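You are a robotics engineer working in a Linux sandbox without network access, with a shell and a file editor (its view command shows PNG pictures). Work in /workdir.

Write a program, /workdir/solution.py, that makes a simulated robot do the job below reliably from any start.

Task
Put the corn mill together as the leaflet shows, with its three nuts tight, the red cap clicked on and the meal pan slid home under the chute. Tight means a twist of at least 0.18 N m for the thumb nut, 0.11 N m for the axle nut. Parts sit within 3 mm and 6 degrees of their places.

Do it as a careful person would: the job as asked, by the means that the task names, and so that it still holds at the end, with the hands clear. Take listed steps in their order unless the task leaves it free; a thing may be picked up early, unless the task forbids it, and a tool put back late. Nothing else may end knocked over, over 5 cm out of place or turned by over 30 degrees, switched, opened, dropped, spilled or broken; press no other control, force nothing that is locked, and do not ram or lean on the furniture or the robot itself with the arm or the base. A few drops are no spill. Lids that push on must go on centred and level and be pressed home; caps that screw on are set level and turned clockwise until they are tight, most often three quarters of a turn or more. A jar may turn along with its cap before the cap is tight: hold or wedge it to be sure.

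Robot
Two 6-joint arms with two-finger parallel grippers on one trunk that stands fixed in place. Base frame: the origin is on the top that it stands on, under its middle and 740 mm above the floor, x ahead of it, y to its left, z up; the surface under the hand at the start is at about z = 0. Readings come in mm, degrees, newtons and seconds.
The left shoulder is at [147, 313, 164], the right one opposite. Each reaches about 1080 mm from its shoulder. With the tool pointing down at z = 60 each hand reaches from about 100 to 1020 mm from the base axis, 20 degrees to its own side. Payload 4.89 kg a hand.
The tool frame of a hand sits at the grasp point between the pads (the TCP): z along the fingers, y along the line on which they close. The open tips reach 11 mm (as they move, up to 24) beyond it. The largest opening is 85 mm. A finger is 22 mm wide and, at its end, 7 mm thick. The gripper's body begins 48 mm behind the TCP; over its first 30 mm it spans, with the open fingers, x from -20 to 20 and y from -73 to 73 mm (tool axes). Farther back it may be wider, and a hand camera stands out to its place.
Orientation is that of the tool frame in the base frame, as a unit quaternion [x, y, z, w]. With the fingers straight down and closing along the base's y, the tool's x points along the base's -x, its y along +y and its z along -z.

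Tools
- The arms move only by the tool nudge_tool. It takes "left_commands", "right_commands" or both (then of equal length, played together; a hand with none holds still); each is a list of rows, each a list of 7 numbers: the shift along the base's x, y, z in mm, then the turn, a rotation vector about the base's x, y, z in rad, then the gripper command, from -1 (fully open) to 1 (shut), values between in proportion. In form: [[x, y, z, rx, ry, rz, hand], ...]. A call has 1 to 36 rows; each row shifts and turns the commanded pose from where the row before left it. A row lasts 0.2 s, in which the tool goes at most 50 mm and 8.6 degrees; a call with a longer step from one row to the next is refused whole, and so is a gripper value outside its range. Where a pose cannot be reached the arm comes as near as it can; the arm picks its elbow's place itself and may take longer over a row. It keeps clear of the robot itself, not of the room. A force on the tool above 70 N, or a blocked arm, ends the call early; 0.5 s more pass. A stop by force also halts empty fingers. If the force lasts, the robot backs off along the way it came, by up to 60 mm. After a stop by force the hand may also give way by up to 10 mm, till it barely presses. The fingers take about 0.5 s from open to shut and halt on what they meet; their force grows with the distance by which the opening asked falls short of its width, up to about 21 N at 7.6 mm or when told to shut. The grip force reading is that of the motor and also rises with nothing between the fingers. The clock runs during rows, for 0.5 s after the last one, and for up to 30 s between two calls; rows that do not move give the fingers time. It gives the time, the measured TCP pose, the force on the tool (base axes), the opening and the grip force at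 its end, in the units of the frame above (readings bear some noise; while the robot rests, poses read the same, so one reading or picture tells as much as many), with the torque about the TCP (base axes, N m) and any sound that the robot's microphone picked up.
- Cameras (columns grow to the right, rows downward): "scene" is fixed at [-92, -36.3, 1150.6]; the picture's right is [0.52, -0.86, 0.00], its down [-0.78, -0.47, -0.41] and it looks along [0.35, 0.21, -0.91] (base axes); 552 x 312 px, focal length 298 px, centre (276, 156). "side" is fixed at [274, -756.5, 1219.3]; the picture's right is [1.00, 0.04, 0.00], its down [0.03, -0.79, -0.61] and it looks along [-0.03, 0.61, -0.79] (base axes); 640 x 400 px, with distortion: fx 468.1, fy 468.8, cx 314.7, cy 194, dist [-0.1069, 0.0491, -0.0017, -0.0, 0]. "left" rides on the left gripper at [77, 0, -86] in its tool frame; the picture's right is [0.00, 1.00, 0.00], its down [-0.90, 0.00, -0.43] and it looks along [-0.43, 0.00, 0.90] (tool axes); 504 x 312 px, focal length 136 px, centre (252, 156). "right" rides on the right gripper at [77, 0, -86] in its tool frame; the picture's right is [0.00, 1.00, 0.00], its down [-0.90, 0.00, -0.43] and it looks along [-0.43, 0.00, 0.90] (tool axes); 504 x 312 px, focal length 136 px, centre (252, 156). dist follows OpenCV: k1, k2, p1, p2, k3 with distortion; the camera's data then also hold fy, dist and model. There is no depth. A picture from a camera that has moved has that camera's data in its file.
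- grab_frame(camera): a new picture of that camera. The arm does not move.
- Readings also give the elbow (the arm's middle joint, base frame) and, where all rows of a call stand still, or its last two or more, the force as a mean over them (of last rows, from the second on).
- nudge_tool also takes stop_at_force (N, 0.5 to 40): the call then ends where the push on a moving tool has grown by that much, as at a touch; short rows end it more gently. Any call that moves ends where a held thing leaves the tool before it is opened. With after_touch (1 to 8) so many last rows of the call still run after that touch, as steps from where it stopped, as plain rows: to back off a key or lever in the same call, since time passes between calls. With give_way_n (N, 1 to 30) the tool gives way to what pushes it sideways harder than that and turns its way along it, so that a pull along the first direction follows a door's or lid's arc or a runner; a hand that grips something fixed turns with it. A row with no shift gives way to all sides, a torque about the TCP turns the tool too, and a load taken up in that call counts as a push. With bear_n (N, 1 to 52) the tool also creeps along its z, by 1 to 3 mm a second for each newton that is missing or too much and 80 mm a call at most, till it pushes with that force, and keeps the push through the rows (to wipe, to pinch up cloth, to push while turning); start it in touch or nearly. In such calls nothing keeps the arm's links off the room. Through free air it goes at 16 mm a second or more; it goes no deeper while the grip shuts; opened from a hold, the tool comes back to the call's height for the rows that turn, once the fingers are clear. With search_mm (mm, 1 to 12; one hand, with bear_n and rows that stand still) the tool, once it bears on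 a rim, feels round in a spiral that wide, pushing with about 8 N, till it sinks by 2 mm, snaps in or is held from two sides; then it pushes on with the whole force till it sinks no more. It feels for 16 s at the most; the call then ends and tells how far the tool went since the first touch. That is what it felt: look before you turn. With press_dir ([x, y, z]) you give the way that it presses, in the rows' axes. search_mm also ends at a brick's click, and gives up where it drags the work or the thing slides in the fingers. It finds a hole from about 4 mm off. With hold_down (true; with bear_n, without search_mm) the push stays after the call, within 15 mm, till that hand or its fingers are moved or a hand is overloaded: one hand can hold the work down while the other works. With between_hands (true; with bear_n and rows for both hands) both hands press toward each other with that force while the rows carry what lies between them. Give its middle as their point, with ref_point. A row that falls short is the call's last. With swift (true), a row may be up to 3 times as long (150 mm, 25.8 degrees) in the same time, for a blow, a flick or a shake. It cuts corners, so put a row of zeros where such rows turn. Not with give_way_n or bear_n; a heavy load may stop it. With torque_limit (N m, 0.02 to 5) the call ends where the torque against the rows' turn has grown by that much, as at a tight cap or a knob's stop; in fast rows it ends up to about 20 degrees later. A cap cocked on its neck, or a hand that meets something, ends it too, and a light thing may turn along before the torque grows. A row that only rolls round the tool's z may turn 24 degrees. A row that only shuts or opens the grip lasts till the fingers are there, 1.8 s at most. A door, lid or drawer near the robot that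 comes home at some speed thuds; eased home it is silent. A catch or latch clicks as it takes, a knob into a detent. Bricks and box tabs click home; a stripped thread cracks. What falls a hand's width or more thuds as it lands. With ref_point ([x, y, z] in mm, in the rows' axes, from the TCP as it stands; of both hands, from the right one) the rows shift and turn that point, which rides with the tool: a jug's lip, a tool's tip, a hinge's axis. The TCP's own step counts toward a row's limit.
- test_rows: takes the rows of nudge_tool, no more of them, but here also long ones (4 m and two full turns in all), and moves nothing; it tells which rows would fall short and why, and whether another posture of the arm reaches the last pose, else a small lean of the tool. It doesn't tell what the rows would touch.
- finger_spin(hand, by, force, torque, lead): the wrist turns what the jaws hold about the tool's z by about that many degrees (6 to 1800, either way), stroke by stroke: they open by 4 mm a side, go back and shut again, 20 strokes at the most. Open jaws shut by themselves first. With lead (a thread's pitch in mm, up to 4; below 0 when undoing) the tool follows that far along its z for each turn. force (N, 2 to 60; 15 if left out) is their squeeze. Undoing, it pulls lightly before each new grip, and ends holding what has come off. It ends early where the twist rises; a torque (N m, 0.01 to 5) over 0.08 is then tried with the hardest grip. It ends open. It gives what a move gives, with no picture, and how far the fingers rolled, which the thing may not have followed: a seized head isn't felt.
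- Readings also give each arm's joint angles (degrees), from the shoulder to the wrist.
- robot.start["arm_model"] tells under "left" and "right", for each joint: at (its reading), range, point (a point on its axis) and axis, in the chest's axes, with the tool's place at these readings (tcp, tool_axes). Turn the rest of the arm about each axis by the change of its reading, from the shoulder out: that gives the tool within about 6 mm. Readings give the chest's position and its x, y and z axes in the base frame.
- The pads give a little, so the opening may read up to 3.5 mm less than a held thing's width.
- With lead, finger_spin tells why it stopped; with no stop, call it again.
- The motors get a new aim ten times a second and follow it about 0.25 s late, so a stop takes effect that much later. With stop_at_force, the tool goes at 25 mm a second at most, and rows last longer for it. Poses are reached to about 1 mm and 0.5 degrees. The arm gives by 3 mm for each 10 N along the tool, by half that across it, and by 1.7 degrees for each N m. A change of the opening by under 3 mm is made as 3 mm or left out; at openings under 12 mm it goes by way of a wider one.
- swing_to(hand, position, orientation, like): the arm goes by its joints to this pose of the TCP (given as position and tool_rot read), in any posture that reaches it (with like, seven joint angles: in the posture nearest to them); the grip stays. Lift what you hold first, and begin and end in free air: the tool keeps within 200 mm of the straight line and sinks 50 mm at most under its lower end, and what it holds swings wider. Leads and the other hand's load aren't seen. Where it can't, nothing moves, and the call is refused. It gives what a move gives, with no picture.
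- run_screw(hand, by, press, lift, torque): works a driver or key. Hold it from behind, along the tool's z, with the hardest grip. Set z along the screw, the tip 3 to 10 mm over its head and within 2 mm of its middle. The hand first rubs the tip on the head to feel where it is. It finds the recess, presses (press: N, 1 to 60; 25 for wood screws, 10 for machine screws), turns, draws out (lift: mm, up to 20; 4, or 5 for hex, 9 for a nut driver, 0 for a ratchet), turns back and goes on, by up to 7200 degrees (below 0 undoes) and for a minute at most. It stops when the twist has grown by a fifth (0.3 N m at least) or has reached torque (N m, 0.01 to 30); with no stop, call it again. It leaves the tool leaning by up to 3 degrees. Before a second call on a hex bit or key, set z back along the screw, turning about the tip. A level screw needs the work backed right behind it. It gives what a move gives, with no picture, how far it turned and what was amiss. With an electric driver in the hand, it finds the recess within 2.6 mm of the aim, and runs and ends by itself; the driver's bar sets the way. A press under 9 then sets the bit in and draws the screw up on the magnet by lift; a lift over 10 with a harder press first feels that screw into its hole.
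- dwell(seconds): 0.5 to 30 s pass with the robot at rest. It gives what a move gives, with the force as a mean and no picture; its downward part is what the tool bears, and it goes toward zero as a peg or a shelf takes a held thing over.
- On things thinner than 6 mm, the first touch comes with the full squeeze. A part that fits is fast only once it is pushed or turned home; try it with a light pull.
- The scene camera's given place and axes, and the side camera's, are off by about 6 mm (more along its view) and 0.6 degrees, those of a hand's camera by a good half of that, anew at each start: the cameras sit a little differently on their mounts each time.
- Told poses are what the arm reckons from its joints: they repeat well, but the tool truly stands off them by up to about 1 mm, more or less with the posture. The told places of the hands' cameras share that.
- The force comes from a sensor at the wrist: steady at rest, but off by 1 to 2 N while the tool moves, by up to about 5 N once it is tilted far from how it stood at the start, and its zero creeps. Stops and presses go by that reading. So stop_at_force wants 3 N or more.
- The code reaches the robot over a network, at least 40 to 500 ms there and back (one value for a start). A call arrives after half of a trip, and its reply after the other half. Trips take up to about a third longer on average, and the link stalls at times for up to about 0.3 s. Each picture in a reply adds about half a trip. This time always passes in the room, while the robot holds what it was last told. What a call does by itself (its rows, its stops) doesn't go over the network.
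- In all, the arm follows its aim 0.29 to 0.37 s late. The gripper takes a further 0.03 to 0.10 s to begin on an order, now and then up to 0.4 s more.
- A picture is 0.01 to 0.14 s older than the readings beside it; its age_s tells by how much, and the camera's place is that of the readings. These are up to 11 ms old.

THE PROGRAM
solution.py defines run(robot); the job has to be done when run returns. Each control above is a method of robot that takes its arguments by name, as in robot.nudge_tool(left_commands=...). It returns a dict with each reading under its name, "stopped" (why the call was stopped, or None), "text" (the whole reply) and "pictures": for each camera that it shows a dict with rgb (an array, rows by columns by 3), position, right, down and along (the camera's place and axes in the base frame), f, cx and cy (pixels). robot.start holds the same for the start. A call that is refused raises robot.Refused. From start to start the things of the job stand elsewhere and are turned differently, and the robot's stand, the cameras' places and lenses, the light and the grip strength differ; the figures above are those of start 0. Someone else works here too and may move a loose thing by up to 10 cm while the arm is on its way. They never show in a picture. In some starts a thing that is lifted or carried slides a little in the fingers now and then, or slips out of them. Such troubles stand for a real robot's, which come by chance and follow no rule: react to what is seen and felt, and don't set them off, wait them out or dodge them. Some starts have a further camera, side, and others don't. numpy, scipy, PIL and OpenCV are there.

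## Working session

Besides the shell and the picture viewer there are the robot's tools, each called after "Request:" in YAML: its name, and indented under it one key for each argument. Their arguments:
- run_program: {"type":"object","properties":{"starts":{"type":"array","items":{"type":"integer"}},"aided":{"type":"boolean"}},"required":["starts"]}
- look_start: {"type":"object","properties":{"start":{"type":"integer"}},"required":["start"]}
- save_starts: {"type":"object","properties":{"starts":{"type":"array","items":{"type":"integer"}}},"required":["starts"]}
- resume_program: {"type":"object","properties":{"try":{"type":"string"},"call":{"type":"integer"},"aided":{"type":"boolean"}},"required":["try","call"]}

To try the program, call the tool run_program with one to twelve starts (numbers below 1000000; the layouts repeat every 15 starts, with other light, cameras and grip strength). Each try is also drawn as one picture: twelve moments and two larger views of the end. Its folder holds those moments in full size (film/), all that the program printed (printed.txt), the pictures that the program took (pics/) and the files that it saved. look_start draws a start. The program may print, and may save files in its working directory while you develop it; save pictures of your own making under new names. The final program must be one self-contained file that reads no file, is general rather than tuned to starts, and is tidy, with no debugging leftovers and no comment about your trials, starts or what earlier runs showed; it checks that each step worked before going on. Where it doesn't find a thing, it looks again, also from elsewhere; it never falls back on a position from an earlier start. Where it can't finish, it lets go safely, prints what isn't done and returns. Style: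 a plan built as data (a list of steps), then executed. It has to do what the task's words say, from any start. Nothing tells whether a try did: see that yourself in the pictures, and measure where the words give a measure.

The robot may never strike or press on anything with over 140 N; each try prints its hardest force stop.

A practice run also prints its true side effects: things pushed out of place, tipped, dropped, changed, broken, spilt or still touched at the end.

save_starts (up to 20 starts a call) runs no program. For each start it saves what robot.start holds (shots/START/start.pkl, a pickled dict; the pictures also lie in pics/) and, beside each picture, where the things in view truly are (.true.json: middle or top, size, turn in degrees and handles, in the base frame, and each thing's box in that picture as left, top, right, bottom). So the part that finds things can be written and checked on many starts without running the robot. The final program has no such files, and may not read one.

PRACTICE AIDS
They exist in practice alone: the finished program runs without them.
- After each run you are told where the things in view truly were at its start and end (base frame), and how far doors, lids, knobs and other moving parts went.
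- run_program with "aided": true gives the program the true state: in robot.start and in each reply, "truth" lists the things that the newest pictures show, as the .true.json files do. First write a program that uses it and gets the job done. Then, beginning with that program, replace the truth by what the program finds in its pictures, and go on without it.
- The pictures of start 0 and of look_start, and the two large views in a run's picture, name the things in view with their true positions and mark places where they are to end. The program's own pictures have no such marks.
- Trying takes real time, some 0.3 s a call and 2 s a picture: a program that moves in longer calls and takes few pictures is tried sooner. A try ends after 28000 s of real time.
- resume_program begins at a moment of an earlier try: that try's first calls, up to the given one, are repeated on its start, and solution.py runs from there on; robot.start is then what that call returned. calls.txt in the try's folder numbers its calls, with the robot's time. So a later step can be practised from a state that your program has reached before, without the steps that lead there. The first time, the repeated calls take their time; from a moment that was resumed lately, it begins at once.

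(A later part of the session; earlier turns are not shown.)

```bash
cd /workdir; cp -r src src_ctx7b; grep -H -e '!!' -e CRASH runs/030*/log.txt | cut -c6-200; echo; sed -n '/PICK thumb nut/,$p' runs/030_start109/log.txt | tail -42 | cut -c1-200
```

```text
030_start105/log.txt:[264] !! cone burr: the cone burr did not come up with the hand
030_start105/log.txt:[1090] !! Not done: grip cap (the crank's grip is not in its place)
030_start108/log.txt:[231] !! square drive sleeve: the square drive sleeve did not come up with the hand
030_start108/log.txt:[424] !! stud spacer: the stud spacer was not gripped
030_start108/log.txt:[1061] !! Not done: grip cap (the cap does not click on)
030_start109/log.txt:[255] !! feed worm: the feed worm did not come up with the hand
030_start109/log.txt:[620] !! thumb nut: the left arm did not arrive: stopped in row 6 (left hand): the held thing left the tool; the commanded pose is now the measured one
030_start109/log.txt:[674] !! thumb nut: the left arm did not arrive: stopped in row 5 (left hand): the held thing left the tool; the commanded pose is now the measured one
030_start109/log.txt:[736] !! thumb nut: the thumb nut has slid down the fingers
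030_start109/log.txt:[958] !! thumb nut: the thumb nut does not get tight
030_start109/log.txt:[1007] !! thumb nut: the thumb nut is not between the fingers
030_start109/log.txt:[1164] !! Not done: thumb nut, spacing collar, mill crank, axle nut, crank grip, grip cap (the thumb nut was not found)
030_start110/log.txt:[832] !! axle nut: the axle nut has slid down the fingers
030_start110/log.txt:[1098] !! Not done: grip cap (the cap does not click on)
030_start111/log.txt:[327] !! feed worm: the feed worm was not gripped
030_start111/log.txt:[1119] !! Not done: grip cap (the cap does not click on)
030_start113/log.txt:[1067] !! grip cap: the grip cap was not gripped
030_start113/log.txt:[1175] !! Not done: grip cap (the crank's grip is not in its place)
030_start114/log.txt:[339] !! corn hopper: the corn hopper was not gripped
030_start114/log.txt:[1132] !! Not done: grip cap (the cap does not click on)
030_start116/log.txt:[1167] !! Not done: grip cap (the crank's grip is not in its place)
030_start117/log.txt:[1146] !! Not done: grip cap (the cap does not click on)
030_start118/log.txt:[869] !! crank grip: nothing bears the crank grip at its seat
030_start118/log.txt:[1023] !! Not done: grip cap (the cap does not click on)
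030_start119/log.txt:[1112] !! Not done: grip cap (the cap does not click on)
030_start129/log.txt:[516] !! stud spacer: the stud spacer was not gripped
030_start129/log.txt:[1205] !! Not done: grip cap (the cap does not click on)

[618]     SOUND heard: thud ['heard']
[620] !! thumb nut: the left arm did not arrive: stopped in row 6 (left hand): the held thing left the tool; the commanded pose is now the measured one
[666] PICK thumb nut [ 316. -186.] left lean 0 worth 10.9 park 160 call 373
[672]   lifted w 27.6 held [ 1.28  0.   25.93] true-est [1.  0.1 0.9] yaw 0.0 tilt 2/0.0
[672]     SOUND heard: thud ['heard']
[674] !! thumb nut: the left arm did not arrive: stopped in row 5 (left hand): the held thing left the tool; the commanded pose is now the measured one
[730] PICK thumb nut [ 264. -160.] right lean 0 worth 8.5 park 10 call 405
[736] !! thumb nut: the thumb nut has slid down the fingers
[749] PICK thumb nut [ 262. -160.] right lean 0 worth 10.9 park 10 call 420
[756]   lifted w 27.3 held [ 0.83  0.   29.41] true-est [-1.4 -0.3 -0.3] yaw 0.0 tilt 180/0.1
[758]   measured [0.35 0.03 0.03] match 0.28 true-est [-1.7  0.1 -0.6] yaw 0.0 tilt 180/0.1
[761]   sink to 109.5 stop foot [  0.2 -87.9 116.6] F [0.1 0.1 1.4] true-est [-0.9  1.5  0.4] yaw 0.0 tilt 180/0.1 
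[765]   stay {'bear_n': 8, 'search_mm': 4} moved [  0.9  -1.1 -11.7] z 134.3 F [ 0.1 -0.1  2.1] stopped in row 3 (right hand): it sank and bears again, or is held fro true-est [-0.8  1.6  0.1] yaw 0.0
[765]   sink to 109.5 free foot [  1.1 -89.  104.9] F [ 0.1 -0.1  2.1] true-est [-0.8  1.6  0.1] yaw 0.0 tilt 180/0.1 
[768]   hold: room was 247 T 0.02 F [ 0.1 -0.1  2.1] w 27.6 z 134.2/134.3 (105.0, 161.0)
[778]   hold: room was 12 T 0.01 F [-0.1  0.2  3.3] w 27.9 z 133.1/133.4 (105.0, -156.0)
[787]   hold: room was 12 T 0.01 F [-0.6  2.8  2.7] w 27.3 z 132.0/132.5 (105.0, -112.0)
[797]   hold: room was 12 T 0.00 F [-1.3  1.9  3.2] w 27.9 z 131.7/131.7 (105.0, -68.0)
[806]   hold: room was 12 T 0.02 F [-1.4  1.9  3. ] w 26.7 z 130.6/130.8 (105.0, -25.0)
[816]   hold: room was 11 T 0.03 F [-0.7  3.4  2.8] w 27.9 z 128.6/129.9 (105.0, 19.0)
[826]   hold: room was 12 T 0.01 F [-1.7  2.3  5.1] w 27.3 z 127.8/129.0 (105.0, 62.0)
[837]   hold: room was 12 T 0.02 F [-4.5  1.9  6.5] w 27.6 z 127.5/128.3 (105.0, 104.0)
[848]   hold: room was 12 T 0.02 F [-2.9  1.5  6.2] w 27.6 z 127.5/128.3 (105.0, 148.0)
[853]   hold: room was 315 T 0.05 F [0.4 0.5 1.4] w 27.9 z 127.9/128.3 (105.0, 136.0)
[869]   tighten most 0.00 T 0.0 slack 0.02 room 27 true-est [-0.3 -0.4  6.5] yaw 0.0 tilt 179/0.4 
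[875]   hold: room was 27 T 0.00 F [0.2 0.2 0.7] w 27.6 z 128.2/128.3 (105.0, -164.0)
[885]   hold: room was 12 T 0.02 F [-0.8  3.   5.3] w 27.6 z 127.4/128.3 (105.0, -121.0)
[894]   hold: room was 118 T 0.00 F [-0.2  0.3  1.3] w 27.6 z 127.2/128.3 (105.0, 29.0)
[910]   tighten most 0.00 T -0.02 slack 0.02 room 28 true-est [-0.1 -0.3  7.1] yaw 0.0 tilt 179/0.4 
[916]   hold: room was 28 T -0.02 F [ 0.3 -0.3  0.5] w 27.6 z 127.9/128.3 (105.0, 90.0)
[926]   hold: room was 12 T 0.01 F [-1.4  2.6  2.9] w 27.6 z 128.4/128.3 (105.0, 133.0)
[937]   hold: room was 12 T 0.03 F [ 0.  -0.6  6.2] w 27.9 z 127.2/128.3 (105.0, 176.0)
[941]   hold: room was 318 T 0.08 F [0.6 0.2 0.2] w 27.9 z 127.7/128.3 (105.0, 168.0)
[958]   tighten most 0.03 T 0.0 slack 0.0 room 28 true-est [0.7 0.9 6.6] yaw 0.0 tilt 180/0.3 
[958] !! thumb nut: the thumb nut does not get tight
[986] PICK thumb nut [ 263. -161.] right lean 0 worth 10.6 park 10 call 552
[993]   lifted w 27.3 held [-0.88  0.   28.26] true-est [0.5 0.7 0.2] yaw 0.0 tilt 179/0.4
[995]   measured [-0.23  0.04 -0.02] match 0.23 true-est [0.6 0.3 0.4] yaw 0.0 tilt 180/0.4
[1001]   sink to 109.5 free foot [  0.7 -88.  109. ] F [ 0.5  0.1 -0.3] true-est [-0.4  0.6  0. ] yaw 0.0 tilt 180/0.4 
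[1007] !! thumb nut: the thumb nut is not between the fingers
[1164] !! Not done: thumb nut, spacing collar, mill crank, axle nut, crank grip, grip cap (the thumb nut was not found)
[1181] END
```

```bash
cd /workdir; for d in runs/030*; do echo == $d; sed -n '/DONE crank grip/,$p' $d/log.txt | grep -e sink -e stay -e tips -e centred | cut -c1-170; done; grep -h 'tighten' runs/030*/log.txt | awk '{print $4}' | sort | uniq -c | tr '\n' ' '
```

```text
== runs/030_start105
[1074]   sink to 203.5 free foot [ 99.8  -0.5 204. ] F [-0.2 -0.2  0.3] true-est [-0.5  1.   0. ] yaw 0.0 tilt 0/0.1 
[1076]   stay {'bear_n': 20} moved [ 2.5 -1.  -7.8] z 223.7 F [ 5.   0.2 16. ]  true-est [-0.2  1.2  0.8] yaw 0.0 tilt 0/0.6 heard: snap
== runs/030_start108
[997]   sink to 203.5 free foot [100.6  -1.7 204.4] F [-0.2 -0.6 -0.2] true-est [-1.1 -0.5 -0.4] yaw 0.0 tilt 0/0.2 
[999]   stay {'bear_n': 20} moved [ 2.3  0.5 -8.4] z 222.9 F [ 4.2 -1.3 17.7]  true-est [-0.7 -1.1 -0. ] yaw 0.0 tilt 0/0.7 heard: snap
[1014]   centred true-est [-0.  -0.5  1.3] yaw 0.9 tilt 0/0.0
[1022]   tips at foot 199.1 [ 0.2 -0.1  1.2] True
[1033]   centred true-est [-0.  -0.5  1.3] yaw 0.9 tilt 0/0.0
[1041]   tips at foot 199.0 [-0.3 -0.3  1.4] True
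[1052]   centred true-est [-0.  -0.5  1.3] yaw 0.9 tilt 0/0.0
[1060]   tips at foot 198.8 [-0.4 -0.1  1.4] True
[1061]   tips at foot 207.2 [-0.4 -0.3 -1.4] True
== runs/030_start109
== runs/030_start110
[1030]   sink to 203.5 free foot [ 99.8  -0.1 203.5] F [-0.1 -0.4  0.8] true-est [1.3 0.7 0.5] yaw 0.0 tilt 0/0.4 
[1032]   stay {'bear_n': 20} moved [ 1.8 -0.3 -7.4] z 223.9 F [ 2.1 -0.2 15.3]  true-est [ 1.2  1.2 -0.1] yaw 0.0 tilt 0/0.4 heard: snap
[1048]   centred true-est [ 0.6  0.6 -0.1] yaw 0.0 tilt 0/0.0
[1056]   tips at foot 198.6 [-0.8  0.5  1.8] True
[1068]   centred true-est [ 0.6  0.6 -0.1] yaw 0.0 tilt 0/0.0
[1074]   tips at foot 198.6 [0.4 0.  2.1] True
[1088]   centred true-est [-0.4  0.6 -0.1] yaw 0.0 tilt 0/0.0
[1097]   tips at foot 198.5 [ 0.2 -0.3  2.4] True
[1098]   tips at foot 208.3 [-0.3  0.3 -0.1] True
== runs/030_start111
[1055]   sink to 203.5 free foot [ 99.4   0.6 203.7] F [-0.1  1.1  0.3] true-est [ 0.1 -1.   0.3] yaw 0.0 tilt 0/0.2 
[1057]   stay {'bear_n': 20} moved [ 2.6 -0.8 -7.6] z 223.4 F [ 6.8  0.9 16.4]  true-est [ 0.1 -0.1  0.9] yaw 0.0 tilt 1/0.9 heard: snap
[1074]   centred true-est [ 0.  -0.4 -0.3] yaw 0.0 tilt 0/0.0
[1079]   tips at foot 199.0 [-0.3  0.5  1.7] True
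[1091]   centred true-est [ 0.  -0.4 -0.3] yaw 0.0 tilt 0/0.0
[1100]   tips at foot 198.4 [-0.9 -0.5  1.9] True
[1111]   centred true-est [ 0.  -0.4 -0.3] yaw 0.0 tilt 0/0.0
[1118]   tips at foot 198.8 [ 0.  -0.1  1.9] True
[1119]   tips at foot 208.3 [-0.1  0.  -1.1] True
== runs/030_start113
[1134]   sink to 203.5 stop foot [100.4   1.8 205.6] F [1.1 0.  2.1] true-est [ 0.  -0.1  0.4] yaw 0.0 tilt 0/0.2 
[1136]   stay {'bear_n': 20} moved [ 1.1 -0.6 -8.5] z 224.4 F [ 6.2  0.2 15.4]  true-est [ 0.7  0.5 -0.1] yaw 0.0 tilt 0/0.7 heard: snap
[1152]   centred true-est [-0.1 -0.3 -0.2] yaw -0.1 tilt 0/0.0
[1161]   tips at foot 199.0 [0.7 0.  2.1] True
== runs/030_start114
[1071]   sink to 203.5 free foot [100.1  -0.5 204.1] F [-0.4  0.6  0.5] true-est [ 0.5  1.3 -0.1] yaw 0.0 tilt 0/0.2 
[1073]   stay {'bear_n': 20} moved [ 1.6 -0.8 -8.4] z 223.0 F [ 2.3  1.1 15.9]  true-est [0.7 1.1 0.3] yaw 0.0 tilt 0/0.2 heard: snap
[1087]   centred true-est [ 0.  -0.2 -0.3] yaw -0.0 tilt 0/0.0
[1095]   tips at foot 198.8 [-0.3  0.7  2.4] True
[1105]   centred true-est [ 0.  -0.2 -0.3] yaw -0.0 tilt 0/0.0
[1112]   tips at foot 199.1 [-0.1  0.6  2. ] True
[1123]   centred true-est [ 0.  -0.2 -0.3] yaw -0.0 tilt 0/0.0
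[1131]   tips at foot 199.1 [-0.3  0.7  1.8] True
[1132]   tips at foot 209.1 [-0.1  0.6  0.2] True
== runs/030_start116
[1147]   sink to 203.5 free foot [ 99.6  -0.8 203.8] F [ 0.3 -0.8  1.3] true-est [-0.1 -0.6 -1.8] yaw 0.0 tilt 0/0.0 
[1149]   stay {'bear_n': 20} moved [ 2.2 -0.1 -5.6] z 225.0 F [ 3.5  0.3 16.3]  true-est [ 0.5 -0.4 -1.2] yaw 0.0 tilt 0/0.6 heard: snap
== runs/030_start117
[1083]   sink to 203.5 free foot [ 99.3   0.9 203.9] F [-0.4  0.3  0.7] true-est [-0.7 -0.5  0.1] yaw 0.0 tilt 0/0.3 
[1085]   stay {'bear_n': 20} moved [ 2.1 -0.7 -7.3] z 223.8 F [ 4.9  0.3 17.9]  true-est [-0.1  0.3  0.4] yaw 0.0 tilt 1/0.4 heard: snap
[1099]   centred true-est [-0.9 -0.7  0.6] yaw -0.1 tilt 0/0.0
[1107]   tips at foot 198.4 [ 0.3 -0.7  1.2] True
[1118]   centred true-est [-0.9 -0.7  0.6] yaw -0.1 tilt 0/0.0
[1126]   tips at foot 198.7 [ 0.5 -0.5  1.8] True
[1137]   centred true-est [-0.9 -0.7  0.6] yaw -0.1 tilt 0/0.0
[1145]   tips at foot 198.6 [-0.2  0.2  1.5] True
[1146]   tips at foot 207.7 [-0.1  0.6 -0.2] True
== runs/030_start118
[959]   sink to 203.5 free foot [100.2  -2.  203.5] F [ 0.   0.4 -2. ] true-est [-0.6 -0.3  0.5] yaw 0.0 tilt 0/0.1 
[960]   stay {'bear_n': 20} moved [ 2.2  0.1 -7.5] z 222.8 F [ 4.7  1.1 16.8]  true-est [-1.1 -1.2  0. ] yaw 0.0 tilt 0/0.5 heard: snap
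[974]   centred true-est [-1.   0.7  0.2] yaw 0.0 tilt 0/0.0
[982]   tips at foot 199.5 [ 0.6  0.7 -0.5] True
[994]   centred true-est [-1.   1.   0.2] yaw -1.0 tilt 0/0.0
[1002]   tips at foot 198.7 [0.7 0.5 0.2] True
[1013]   centred true-est [-1.   1.   0.2] yaw -1.0 tilt 0/0.0
[1021]   tips at foot 198.8 [ 0.1  0.2 -0.1] True
[1023]   tips at foot 208.0 [ 0.1  0.1 -1.7] True
== runs/030_start119
[1036]   sink to 203.5 stop foot [100.4  -1.  206. ] F [ 0.8 -0.3  1.4] true-est [-0.  -0.6  0. ] yaw 0.0 tilt 0/0.2 
[1038]   stay {'bear_n': 20} moved [ 1.4 -0.3 -8.9] z 224.5 F [ 5.7  0.7 15.9]  true-est [ 0.3 -0.3 -0.1] yaw 0.0 tilt 1/0.7 heard: snap
[1055]   centred true-est [-0.1 -0.6  0.1] yaw -0.0 tilt 0/0.0
[1064]   tips at foot 198.6 [-0.3  0.1  1.5] True
[1077]   centred true-est [-0.1 -0.6  0.1] yaw -0.0 tilt 0/0.0
[1087]   tips at foot 198.4 [-0.5 -0.2  2.1] True
[1101]   centred true-est [-0.1 -0.6  0.1] yaw -0.0 tilt 0/0.0
[1111]   tips at foot 198.7 [ 0.1 -0.2  1.2] True
[1112]   tips at foot 208.3 [-0.2 -0.3 -0.4] True
== runs/030_start129
[1134]   sink to 203.5 free foot [100.7  -0.8 202.9] F [-0.2 -0.7  0.8] true-est [0.9 0.5 0.1] yaw 0.0 tilt 0/0.1 
[1136]   stay {'bear_n': 20} moved [ 1.3 -0.7 -6.5] z 223.3 F [ 2.   0.5 17.4]  true-est [ 0.4  0.3 -0.4] yaw 0.0 tilt 0/0.3 heard: snap
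[1152]   centred true-est [-1.  -0.4  0.2] yaw -0.0 tilt 0/0.0
[1161]   tips at foot 198.3 [ 0.4 -0.6  2.6] True
[1173]   centred true-est [-1.  -0.4  0.2] yaw -0.0 tilt 0/0.0
[1182]   tips at foot 198.4 [ 0.5 -1.1  2.4] True
[1195]   centred true-est [-1.  -0.4  0.2] yaw -0.0 tilt 0/0.0
[1204]   tips at foot 198.3 [ 0.4 -0.9  2.8] True
[1205]   tips at foot 208.1 [ 0.2 -0.9  0.7] True
      2 0.00       2 0.03       3 0.04       1 0.05       1 0.06       1 0.23       1 0.27       2 0.29       4 0.30       5 0.31       4 0.32       3 0.33       5 0.36       2 0.37       1 0.40       1 0.41       2 0.42       1 0.45       1 0.50       1 0.55 
```

```bash
cd /workdir; for p in "108 not.gripped" "111 not.gripped" "113 not.gripped" "114 not.gripped" "129 not.gripped" "118 nothing.bears" "110 has.slid" "105 not.come" "108 not.come" "109 not.come"; do set -- $p; echo == $p; grep -B5 -A3 "$2" runs/030_start$1/log.txt | grep -v -e DONE -e 'hold:' | cut -c1-190; done; sed -n '/^\[6[01][0-9]\]/p' runs/030_start109/log.txt | cut -c1-190
```

```text
== 108 not.gripped
[399]   measured [ 0.28  0.02 -5.63] match 0.26 true-est [ 1.1 -0.6  6.2] yaw -0.2 tilt 0/4.0
[410]   sink to 90.5 stop foot [ 0.5  0.6 92. ] F [ 0.  -0.1  0.6] true-est [ 0.  -1.8 -0. ] yaw 0.2 tilt 0/0.3 
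[412]   sink to 85.0 stop foot [ 0.7  0.7 91.6] F [ 0.  -0.7  0.9] true-est [-0.2 -1.9  0.4] yaw 0.2 tilt 0/0.2 
[420] PICK stud spacer [ 501. -157.] right lean 0 worth 12.4 park 10 call 221
[424] !! stud spacer: the stud spacer was not gripped
[454] PICK stud spacer [512. -94.] right lean 0 worth 12.5 park 10 call 241
[461]   lifted w 19.9 held [-2.47  0.   24.6 ] true-est [1.3 0.4 0.1] yaw 0.0 tilt 0/0.0
[465]   measured [-0.05  0.05  0.01] match 0.46 true-est [ 0.4 -0.4  0.7] yaw 0.0 tilt 0/0.4
== 111 not.gripped
[296]   lifted w 51.6 held [ 0.41  0.   21.28] true-est [ 1.2 -0.2  0.7] yaw -0.9 tilt 0/0.3
[300]   measured [-0.01  0.06 -0.01] match 0.40 true-est [1.6 0.  0.7] yaw -1.1 tilt 0/0.4
[310]   sink to 122.5 free foot [  0.1   0.2 123.1] F [-0.2  0.1 -1.7] true-est [-0.9 -1.4 -0.1] yaw -0.7 tilt 0/0.1 
[322] PICK feed worm [149. 291.] right lean 0 worth 9.7 park 160 call 151
[327] !! feed worm: the feed worm was not gripped
[357] PICK feed worm [240. 315.] right lean 0 worth 10.3 park 160 call 171
[365]   lifted w 34.4 held [-1.24  0.   43.27] true-est [ 0.3 -0.5  0.5] yaw -0.3 tilt 0/0.0
[368]   measured [ 0.16 -0.14  0.01] match 0.51 true-est [-0.3 -0.1  0.4] yaw -0.2 tilt 0/0.1
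== 113 not.gripped
[1046]   stay {'bear_n': 8, 'search_mm': 4} moved [  3.4   1.6 -50.3] z 201.2 F [ 0.6 -0.3  7.1]  true-est [-0.7  0.3 -2.2] yaw 0.0 tilt 3/0.3 
[1046]   sink to 159.5 free foot [103.    1.4 157.2] F [ 0.6 -0.3  7.1] true-est [-0.7  0.3 -2.2] yaw 0.0 tilt 3/0.3 
[1048]   sink to 154.0 stop foot [103.1   1.2 157.4] F [-0.9 -0.5  3. ] true-est [-0.8 -0.5 -1.4] yaw 0.0 tilt 3/0.3 
[1061] PICK grip cap [  24. -107.] right lean 0 worth 12.8 park 10 call 445
[1067] !! grip cap: the grip cap was not gripped
[1115] PICK grip cap [  37. -190.] left lean 0 worth 11.0 park 160 call 466
[1124]   lifted w 17.7 held [ 0.29  0.   27.28] true-est [-0.2  0.6 -0.4] yaw 0.0 tilt 0/0.0
[1128]   measured [-0.3  -0.01 -0.02] match 0.36 true-est [-0.1 -0.1  0.5] yaw 0.0 tilt 0/0.1
== 114 not.gripped
[310]   measured [-0.16  0.09 -0.1 ] match 0.40 true-est [0.9 1.  1.8] yaw 0.1 tilt 0/0.3
[320]   sink to 78.5 stop foot [ 0.1 -0.2 81.3] F [ 0.7 -0.4 -2.1] true-est [-0.  -0.4 -1.3] yaw -0.0 tilt 0/0.3 
[321]   sink to 73.0 stop foot [ 0.  -0.3 81.4] F [ 0.8 -0.4 -2.2] true-est [ 0.1 -0.3 -1.4] yaw -0.0 tilt 0/0.3 
[332] PICK corn hopper [ 391. -369.] right lean 0 worth 13.6 park 160 call 179
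[339] !! corn hopper: the corn hopper was not gripped
[372] PICK corn hopper [ 355. -410.] right lean 0 worth 13.3 park 160 call 199
[381]   lifted w 28.1 held [-78.68   0.    24.11] true-est [ 1.9 -0.3  0.2] yaw -0.4 tilt 0/0.2
[384]   measured [ 0.1   0.02 -1.03] match 0.25 true-est [2.1 0.5 1.6] yaw -0.0 tilt 0/0.8
== 129 not.gripped
[449]   sink to 90.0 stop foot [-0.3 88.3 96.8] F [-0.1  0.2  1.2] true-est [ 0.5 -0.3  0.2] yaw 0.0 tilt 0/0.2 
[467] PICK stud spacer [ 230. -561.] right lean 10 worth 13.2 park 160 call 221
[475]   lifted w 20.0 held [-3.51  0.   27.67] true-est [ 0.1 -0.2  0.1] yaw 0.0 tilt 0/0.0
[510] PICK stud spacer [ 310. -400.] left lean 0 worth 6.9 park 10 call 239
[516] !! stud spacer: the stud spacer was not gripped
[549] PICK stud spacer [ 232. -438.] left lean 0 worth 9.5 park 10 call 259
[556]   lifted w 20.0 held [ 0.7   0.   26.58] true-est [ 0.  -0.3 -0.9] yaw 0.0 tilt 0/0.1
[560]   measured [-0.38  0.11 -0.02] match 0.56 true-est [0.4 0.1 0.1] yaw 0.0 tilt 0/0.2
== 118 nothing.bears
[857]   stay {'bear_n': 8, 'search_mm': 4} moved [  0.5   1.4 -10.8] z 239.3 F [-1.4  0.6  2.1] stopped in row 3 (left hand): it sank and bears again, or is held from true-est [ 1.2 -0.5 -2.
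[858]   sink to 159.5 stop foot [100.4   3.1 195.4] F [-1.1  0.5  1.3] true-est [ 1.2 -0.4 -2.4] yaw 0.0 tilt 9/0.8 
[868]   stay {'bear_n': 8, 'search_mm': 4} moved [  0.4  -0.8 -39.1] z 200.0 F [-0.6  0.4  1.8] stopped in row 3 (left hand): it sank and bears again, or is held from true-est [ 1.1 -0.1  0.
[868]   sink to 159.5 free foot [100.4   1.8 156.3] F [-0.6  0.4  1.8] true-est [ 1.1 -0.1  0.7] yaw 0.0 tilt 2/1.6 
[869]   sink to 154.0 free foot [100.7   1.7 155.7] F [-1.3  0.6  5.4] true-est [0.8 0.  0.3] yaw 0.0 tilt 2/1.6 
[869] !! crank grip: nothing bears the crank grip at its seat
[890] PICK crank grip [ 185. -309.] left lean 0 worth 13.5 park 160 call 465
[897]   lifted w 26.0 held [-1.08  0.   43.29] true-est [ 2.4 -0.7  0.2] yaw 0.0 tilt 0/0.0
[900]   measured [-0.02 -0.32 -0.  ] match 0.68 true-est [ 1.9  0.2 -0.6] yaw 0.0 tilt 0/0.3
== 110 has.slid
[807]   sink to 150.5 free foot [  0.4  -0.5 152.1] F [ 0.3 -1.4  2.2] true-est [ 0.2 -0.2 -1.1] yaw 0.1 tilt 0/0.2 
[808]   sink to 145.0 stop foot [  0.6  -0.6 152.1] F [-0.3 -0.9  1.6] true-est [ 0.  -0.1 -1.1] yaw 0.1 tilt 1/0.2 
[819] PICK axle nut [123.  -8.] right lean 0 worth 14.1 park 10 call 380
[828]   lifted w 32.8 held [-0.05  0.   29.2 ] true-est [-0.4  0.7 -0.1] yaw 0.0 tilt 0/0.0
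[832] !! axle nut: the axle nut has slid down the fingers
[852] PICK axle nut [122.  -8.] right lean 0 worth 14.4 park 10 call 399
[861]   lifted w 33.3 held [ 1.4   0.   28.36] true-est [-0.6  0.1 -0.5] yaw 0.0 tilt 0/0.4
[865]   measured [0.12 0.01 0.02] match 0.33 true-est [-0.8  0.1 -0.6] yaw 0.0 tilt 0/0.3
== 105 not.come
[207]   sink to 64.0 stop foot [-0.3 -0.5 71.5] F [ 0.2  0.2 -1.5] true-est [ 0.8 -0.4 -0.5] yaw -0.2 tilt 0/0.0 
[226] PICK cone burr [ 41. 579.] left lean 24 worth 12.1 park 10 call 110
[233]   lifted w 51.8 held [ 2.81  0.   25.37] true-est [1.2 0.3 0.5] yaw -0.3 tilt 0/0.1
[256] PICK cone burr [350. 340.] left lean 0 worth 12.6 park 10 call 127
[264] !! cone burr: the cone burr did not come up with the hand
[290] PICK cone burr [349. 338.] left lean 0 worth 12.7 park 10 call 147
[298]   lifted w 51.8 held [ 1.42  0.   22.87] true-est [ 1.3  0.  -0.3] yaw 1.4 tilt 0/0.2
[301]   measured [ 0.03  0.02 -0.  ] match 0.38 true-est [0.9 0.2 0.3] yaw 1.0 tilt 0/0.2
== 108 not.come
[206]   sink to 119.5 stop foot [  0.1   0.5 172.7] F [ 0.5 -0.1  0.3] true-est [-0.6  0.3  0.3] yaw 0.0 tilt 0/0.4 
[213]   stay {'bear_n': 8, 'search_mm': 4} moved [  0.6  -0.2 -60.5] z 137.6 F [-0.6  0.7  1.5] stopped in row 3 (right hand): it sank and bears again, or is held fro true-est [-1.   0.5 -0.
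[213]   sink to 119.5 free foot [  0.5   0.3 112.2] F [-0.6  0.7  1.5] true-est [-1.   0.5 -0.2] yaw 0.0 tilt 0/0.0 
[224] PICK square drive sleeve [538. 159.] left lean 0 worth 13.6 park 10 call 109
[231] !! square drive sleeve: the square drive sleeve did not come up with the hand
[258] PICK square drive sleeve [537. 161.] left lean 0 worth 14.4 park 10 call 129
[265]   lifted w 16.0 held [-0.29  0.   85.  ] true-est [ 1.  -0.2 -0.3] yaw -0.3 tilt 0/0.2
[269]   measured [-0.04  0.22 -0.03] match 0.68 true-est [ 1.5 -0.4  0.6] yaw -0.2 tilt 0/0.3
== 109 not.come
[232]   lifted w 52.1 held [-0.96  0.   21.53] true-est [0.4 0.2 0.5] yaw 2.2 tilt 0/0.0
[235]   measured [0.23 0.02 0.  ] match 0.37 true-est [ 0.9 -0.1  0.3] yaw 1.7 tilt 0/0.1
[242]   sink to 122.5 free foot [ -0.2   0.1 122.7] F [-0.6 -0.1 -1.5] true-est [ 0.5 -0.5 -0.7] yaw 1.7 tilt 0/0.1 
[249] PICK feed worm [382. 209.] right lean 0 worth 11.0 park 160 call 129
[255] !! feed worm: the feed worm did not come up with the hand
[281] PICK feed worm [381. 193.] right lean 0 worth 11.4 park 160 call 149
[288]   lifted w 34.7 held [-1.25  0.   47.24] true-est [1.  0.1 0.7] yaw 0.2 tilt 0/0.0
[290]   measured [-0.03 -0.11 -0.  ] match 0.46 true-est [0.8 0.  0.5] yaw -0.0 tilt 0/0.5
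[611] PICK thumb nut [ 270. -300.] left lean 0 worth 9.8 park 160 call 342
[618]   lifted w 27.6 held [ 0.17  0.   28.5 ] true-est [0.4 0.1 0.8] yaw 0.0 tilt 1/0.0
[618]     SOUND heard: thud ['heard']
```

```bash
cd /workdir && ls && wc -l src/*
```

```text
a.txt
b.txt
ba0.py
build.py
cal018.pkl
d1.py
dev
devlib.py
e1.py
ed.py
efit.py
kin.py
lay.py
m0.txt
m1.txt
millfit.pkl
millfit.py
mills.pkl
mk.py
mk2.sh
mkstate.py
mock.py
partfit.py
pics
pr.py
pr2.py
pr3.py
pr4.py
pr5.py
pr6.py
pr7.py
pr8.py
runs
selfan.py
selffit.py
shots
solution.py
src
src_ctx3
src_ctx4
src_ctx5
src_ctx6
src_ctx7a
src_ctx7b
start0
t1.py
t2.py
t3.py
t4.py
t5.py
t6.py
t7.py
t8.py
t_kin.py
tools.py
u1.py
u2.py
v
vt.py
w1.py
w2.py
w3.py
w4.py
w5.py
w6.py
w7.py
w8.py
w9.py
  125 src/10_geometry.py
  153 src/20_parts.py
  241 src/30_arm.py
  121 src/32_grasp.py
  265 src/35_vision.py
   93 src/40_robot.py
  248 src/50_cell.py
  251 src/60_carry.py
  268 src/70_fit.py
   88 src/80_plan.py
 1853 total
```

```bash
cd /workdir && cat src/70_fit.py src/80_plan.py
```

```text
# ---------------------------------------------------------------- fitting a part to the mill

AXLE_TOP, AXLE_SHOULDER, STUD_TOP, PIN_TOP = 186.0, 173.0, 116.0, 210.5
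SEAT_PLAY, SLIDE_PLAY = 2.5, 5.0
PAN_START, RAIL_TOP = -35.0, 16.0
ROLL_A_ROW, ROLL_MARGIN = 23.5, 12.0
TWIST_A_DEGREE, TWIST_TO_SPARE, LEAST_TWIST_TO_SPARE = 0.013, 0.11, 0.035
CAP_PUSHES = (20, 28, 36)


@dataclass
class Step:
    """One part's fitting.

    seat and yaw place the part in the mill's frame. Its foot meets its axle, stud or pin at the height
    entry, and the hand takes it down to the height lowest: from there it falls, or a nut's thread begins.
    """
    kind: Kind
    skill: callable
    seat: tuple
    entry: float = 0.0
    lowest: float = 0.0
    yaw: float = 0.0
    pitch: float = 0.0
    twist: float = 0.0

    def __post_init__(self):
        self.lowest = max(self.lowest, self.seat[2])

    def seat_pose(self, mill):
        return mill @ pose(self.seat, self.yaw)

    def shifts(self, mill):
        """The places, relative to the seat, that the part goes through in the fingers."""
        if self.kind is PAN:
            return [mill[:3, :3] @ by for by in ((0, 0, 0), (PAN_START, 0, 0), (PAN_START, 0, 45), (PAN_START, 0, 90))]
        low, high = self.seat[2] if self.pitch else self.lowest, self.entry + 20
        return [(0, 0, z - self.seat[2]) for z in np.linspace(low, high, int((high - low) / 30) + 2)]


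def at_height(frame, z):
    return raised(frame, z - frame[2, 3])


def bring_over(cell, side, step, start):
    """Carries the held part to a pose over its seat, the way round that leaves the hand most room; returns the seat."""
    arm, mill = cell.arms[side], cell.mill_for[side]
    seats = alike(step.kind, step.seat_pose(mill))
    tools = tool_for(arm, seats)
    room = room_along(cell.space(side), tools, step.shifts(mill), open_width(step.kind))
    effort = length((joints_for(side, shifted(tools, start)) - arm.joints) * JOINT_COST)
    for best in np.argsort(np.nan_to_num(effort / 50 - np.minimum(room, 10), nan=np.inf))[:8]:
        path = cell.path(side, shifted(tools[best], start)) if room[best] > -4 else None
        if path is not None:
            cell.travel(side, path)
            return seats[best]
    raise Setback(f"the hand has no way to the seat of the {step.kind.name}")


def approach(cell, side, step):
    """Brings the held part over its seat and measures it there; returns the seat."""
    seat = bring_over(cell, side, step, (0, 0, step.entry + 20 - step.seat[2]))
    view = measure_load(cell, side)
    return shifted(seat, pin_offset(cell, side, view)) if step.entry == PIN_TOP else seat


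def pin_offset(cell, side, view):
    """How far the crank's pin stands from where it would with the crank pointing straight ahead."""
    arm, crank = cell.arms[side], cell.part(CRANK)
    straight = at_height(cell.mill_for[side], crank.pose[2, 3])
    others = cell.others(crank) + ([Thing(arm.load.kind, held_pose(arm))] if arm.load else [])
    crank.pose, seen = straight @ pose(yaw=yaw_of(crank.pose) - yaw_of(straight)), crank
    for reach in (8, 3):
        seen = fit(seen, [view], (0.4, 0.4, 0.5, 0, 0, 6), others, reach=reach)
    if seen.match > 0.15:
        crank.pose = seen.pose
    return (carry(crank.pose, (PIN_SPAN, 0, 0)) - carry(straight, (PIN_SPAN, 0, 0))) * [1, 1, 0]


def sink(arm, z, edges):
    """Lowers the held part till its foot is at z or it meets something, most gently round the heights of the edges."""
    foot = (arm.aim @ arm.load.pose)[2, 3]
    offset, poses = arm.aim[2, 3] - foot, []
    while foot > z:
        foot = max(foot - (1.6 if any(-2 < foot - edge < 7 for edge in edges) else 4.5), z)
        poses.append(at_height(arm.aim, foot + offset))
    stopped = poses and arm.follow(poses, stop_at_force=TOUCH)
    if not holds(arm):
        raise Setback(f"the {arm.load.kind.name} left the fingers")
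    return bool(stopped)


def feel_down(arm, step):
    """Lowers the held part, feeling round wherever it catches; says whether it got down."""
    for _ in range(3):
        sink(arm, step.lowest - 1.5, (step.entry, AXLE_SHOULDER, step.lowest))
        caught_at = foot_of(arm)
        if caught_at < step.lowest + SEAT_PLAY:
            return True
        arm.stay(3, bear_n=8, search_mm=4)
        if foot_of(arm) > caught_at - 3.5:
            break
    return foot_of(arm) < step.lowest + SLIDE_PLAY


def thread_on(arm, step, seat):
    """Takes the held part down over its axle, stud or pin, trying other turns of it if it goes on the square sleeve."""
    on_square = step.kind in (CONE, WORM, COLLAR, CRANK)
    for turn in (0, 6, -6, 13, -13, 21, -21) if on_square else (0, 0):
        arm.align(tool_for(arm, at_height(seat @ pose(yaw=turn), step.entry + 4)))
        if feel_down(arm, step):
            if turn:
                arm.move(tool_for(arm, arm.aim @ arm.load.pose @ pose(yaw=-turn)))
            return
        if arm.move(raised(arm.aim, step.entry + 7 - foot_of(arm)), 12, stop_at_force=TUG):
            break
    raise Setback(f"the {step.kind.name} does not go on")


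def slip_on(cell, side, step):
    """Slips a part over the axle, a stud or the pin, down to its seat."""
    arm, seat = cell.arms[side], approach(cell, side, step)
    thread_on(arm, step, seat)
    if not sink(arm, step.lowest - SLIDE_PLAY - 2, [step.lowest]):
        raise Setback(f"nothing bears the {step.kind.name} at its seat")
    let_go(cell, side)
    return seat


def drop_on(cell, side, step):
    """Takes a part down the axle as far as the hand can follow, and lets it slide the rest of the way."""
    arm, seat = cell.arms[side], approach(cell, side, step)
    thread_on(arm, step, seat)
    released = at_height(seat, foot_of(arm))
    let_go(cell, side)
    view = cell.look(side)
    down, up = (fit(Thing(step.kind, at), [view], standing(step.kind, 1, 3, 2), cell.fixed) for at in (seat, released))
    if up.match > max(down.match, FOUND):
        raise Stuck(f"the {step.kind.name} hangs above its seat")
    return seat


def slide_in(cell, side, step):
    """Stands the pan between its rails and slides it to the stop."""
    arm, (ahead, across) = cell.arms[side], cell.mill_for[side][:3, :2].T
    seat = bring_over(cell, side, step, PAN_START * ahead + 90 * UP)
    measure_load(cell, side)
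    start = shifted(seat, PAN_START * ahead)
    arm.move(tool_for(arm, raised(start, 80)))
    for aside in (0, -1.3, 1.3, -2.6, 2.6):
        over = tool_for(arm, shifted(start, aside * across + 12 * UP))
        come_down(arm, raised(over, 70), over, 5)
        sink(arm, step.lowest - 1.5, [step.lowest, RAIL_TOP])
        if foot_of(arm) < step.lowest + 4.2:
            break
    else:
        raise Setback("the pan does not stand between its rails")
    arm.move(raised(arm.pose, 0.7))
    entry, goal = arm.aim, shifted(arm.aim, (5 - PAN_START) * ahead)
    near = shifted(goal, -12 * ahead)
    at_stop = arm.follow([*line(entry, near, 4), *line(near, goal, 1.5)], stop_at_force=TOUCH + 1)
    if not (at_stop and holds(arm)) or gap(held_pose(arm), seat) > 4:
        arm.move(entry, 10)
        raise Setback("the pan does not slide home")
    let_go(cell, side)
    return seat


def rolls(start, angle, pitch, step=ROLL_A_ROW):
    """Poses that turn the hand clockwise, seen from above, and follow a thread down."""
    count = max(int(np.ceil(abs(angle) / step)), 1)
    return [raised(start, -pitch * turn / 360) @ pose(yaw=turn) for turn in np.linspace(0, angle, count + 1)[1:]]


def take_new_hold(arm, at):
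    """Opens the fingers round the nut, winds the wrist back and grips again; returns the twist that reads with no load."""
    arm.open_to(arm.load.kind.hold.width + 8)
    slack, arm.aim = arm.twist, arm.pose
    centred = pose(at, yaw_of(arm.aim), 180)
    arm.follow([centred, *rolls(centred, min(ROLL_MARGIN - arm.roll_room[1], 0), 0)])
    arm.open_to(0)
    if not holds(arm):
        raise Setback(f"the {arm.load.kind.name} is not between the fingers")
    return slack


def tighten(arm, step, slack):
    """Turns on by small steps, never back, till the nut bears its twist with some to spare; returns the most that it bore."""
    most, goal = 0.0, step.twist + TWIST_TO_SPARE
    while most < goal and arm.roll_room[0] > ROLL_MARGIN + 20:
        turn = np.clip((goal - arm.twist + slack) / TWIST_A_DEGREE, 5, 20)
        if arm.follow(rolls(arm.aim, turn, step.pitch, 10)):
            break
        most = max(most, arm.twist - slack)
    return most


def screw_on(cell, side, step):
    """Sets a nut on its thread, runs it down and tightens it."""
    arm, seat = cell.arms[side], approach(cell, side, step)
    thread_on(arm, step, seat)
    top = np.array([*(seat[:2, 3] + held_pose(arm)[:2, 3]) / 2, arm.pose[2, 3]])
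    arm.load.pose = shifted(arm.load.pose, arm.load.pose[:3, 3] * [-1, -1, 0])
    needed = (step.lowest - step.seat[2]) / step.pitch * 360
    turned, resisted = 0.0, False
    while turned < 2 * needed:
        slack = take_new_hold(arm, top - UP * step.pitch * min(turned, needed) / 360)
        room = arm.roll_room[0]
        if resisted:
            resisted, most = False, tighten(arm, step, slack)
        else:
            resisted, most = bool(arm.follow(rolls(arm.aim, room - ROLL_MARGIN, step.pitch), torque_limit=0.07)), 0.0
        turned += max(room - arm.roll_room[0], 10)
        if most > step.twist + LEAST_TWIST_TO_SPARE:
            if turned < 0.6 * needed:
                raise Setback(f"the {step.kind.name} binds before it is down")
            let_go(cell, side)
            return seat
    raise Setback(f"the {step.kind.name} does not get tight")


def push_till_click(arm, pushes):
    for push in pushes:
        if not arm.heard_click:
            arm.stay(5, bear_n=push)


def centre_crank(cell, side, seat):
    """Shuts the fingers on the crank's grip for a moment, which points the crank straight ahead; returns the pose over the cap."""
    arm, mill = cell.arms[side], cell.mill_for[side]
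    arm.open_to(GRIP.hold.width + 36)
    overs = np.array([mill @ pose((PIN_SPAN, 0, seat + CAP.height + 8 + tip_reach(0)), yaw, 180) for yaw in (0, 180)])
    effort = length((joints_for(side, overs) - arm.joints) * JOINT_COST)
    over = overs[np.argmin(np.where(room_along(cell.space(side), raised(overs, -32), rises(50), arm.opening) > 0, effort, np.inf))]
    cell.go(side, raised(over, 10))
    if come_down(arm, arm.aim, raised(over, -32), 36):
        raise Setback("the fingers met something over the crank's grip")
    arm.open_to(0)
    gripped = abs(arm.width - GRIP.hold.width) < 4
    arm.open_to(GRIP.hold.width + 10)
    arm.move(over)
    if not gripped:
        raise Stuck("the crank's grip is not in its place")
    cell.part(CRANK).pose = at_height(mill, cell.part(CRANK).pose[2, 3])
    return over


def click_on(cell, side, step):
    """Sets the cap on the pin and pushes till it clicks, first with the cap in the fingers, then with their tips."""
    arm, seat = cell.arms[side], approach(cell, side, step)
    arm.heard_click = False
    thread_on(arm, step, seat)
    push_till_click(arm, CAP_PUSHES[:2])
    let_go(cell, side)
    for pushes in (CAP_PUSHES[:2], CAP_PUSHES[2:], ()):
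        over = centre_crank(cell, side, step.seat[2])
        arm.open_to(0)
        arm.align(over)
        arm.move(raised(over, -16), 1.5, stop_at_force=TOUCH)
        foot = arm.pose[2, 3] - tip_reach(0) - CAP.height
        if arm.heard_click and abs(foot - step.seat[2]) < SEAT_PLAY:
            withdraw(cell, side)
            return step.seat_pose(cell.mill_for[side])
        push_till_click(arm, pushes)
        withdraw(cell, side)
    raise Stuck("the cap does not click on")


# ---------------------------------------------------------------- the job

STUDS = (STUD_SPAN, -STUD_SPAN)
PLAN = [
    Step(PAN, slide_in, (-73, 0, 10)),
    Step(THRUST_RING, drop_on, (0, 0, 63), AXLE_TOP, lowest=121),
    Step(SLEEVE, slip_on, (0, 0, 71), AXLE_TOP),
    Step(CONE, drop_on, (0, 0, 74), AXLE_TOP, lowest=124),
    Step(WORM, slip_on, (0, 0, 98), AXLE_TOP),
    Step(BURR_RING, slip_on, (0, 0, 80), AXLE_TOP, yaw=90),
    Step(HOPPER, slip_on, (0, 0, 92), AXLE_TOP, yaw=90),
    *(Step(SPACER, slip_on, (0, y, 97), STUD_TOP) for y in STUDS),
    *(Step(THUMB_NUT, screw_on, (0, y, 105), STUD_TOP, lowest=111, pitch=1.0, twist=0.18) for y in STUDS),
    Step(COLLAR, slip_on, (0, 0, 136), AXLE_TOP),
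    Step(CRANK, slip_on, (0, 0, 152), AXLE_TOP),
    Step(AXLE_NUT, screw_on, (0, 0, 173), AXLE_TOP, lowest=180, pitch=1.25, twist=0.11),
    Step(GRIP, slip_on, (PIN_SPAN, 0, 161), PIN_TOP),
    Step(CAP, click_on, (PIN_SPAN, 0, 202), PIN_TOP, lowest=205),
]
ATTEMPTS = 10


def fetch(cell, step):
    """Takes the step's part in a grasp in which it can be fitted; returns the side of the arm that holds it."""
    seats, shifts = alike(step.kind, step.seat_pose(cell.mill.pose)), step.shifts(cell.mill.pose)

    def plans_for(thing, things):
        if thing.kind.becomes:
            return upright_carries(cell, thing, things, RIGHTING_TILTS[0])
        return carries(thing, things, cell.joints, seats, shifts, all_round=step.pitch > 0)

    for _ in range(6):
        if not any(thing.kind.part is step.kind for thing in cell.loose):
            cell.survey()
        parts = sorted((thing for thing in cell.loose if thing.kind.part is step.kind), key=lambda thing: thing.kind is not step.kind)
        if not parts:
            raise Stuck(f"the {step.kind.name} was not found")
        plan = cell.choose([plan for part in parts if part.kind is step.kind for plan in plans_for(part, cell.things)], shifts[-1])
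        if plan:
            pick(cell, plan)
            return plan.side
        if not (any(stand_up(cell, part) for part in parts if part.kind.becomes)
                or any(stage(cell, part, lambda moved: plans_for(moved, cell.others(part))) for part in parts)
                or any(stage(cell, thing) for thing in hindrances(cell, parts[0]))):
            break
    raise Stuck(f"the {step.kind.name} cannot be reached")


def carry_out(cell, step):
    """Does one step, beginning it anew after each setback; returns the side of the arm that did it."""
    cell.attempted.clear()
    for attempt in range(ATTEMPTS):
        try:
            if attempt:
                clear_hands(cell)
            while cell.lost:
                cell.search(*cell.lost.pop())
            side = fetch(cell, step)
            cell.fitted.append(Thing(step.kind, step.skill(cell, side, step), doubt=0))
            return side
        except Setback as setback:
            print(f"{step.kind.name}: {setback}")
    raise Stuck(f"the {step.kind.name} could not be fitted")


def stand_back(cell):
    """Leaves both hands empty and away from the mill."""
    try:
        clear_hands(cell)
        for side in SIDES:
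            cell.make_way(side)
    except (Stuck, Setback) as reason:
        print(f"The hands could not be parked: {reason}")


def run(robot):
    cell, todo = Cell(robot), list(PLAN)
    try:
        cell.prepare()
        while todo:
            carry_out(cell, todo[0])
            todo.pop(0)
    except (Stuck, Setback) as reason:
        print(f"Not done: {', '.join(step.kind.name for step in todo)} ({reason})")
    if cell.mill:
        stand_back(cell)
```

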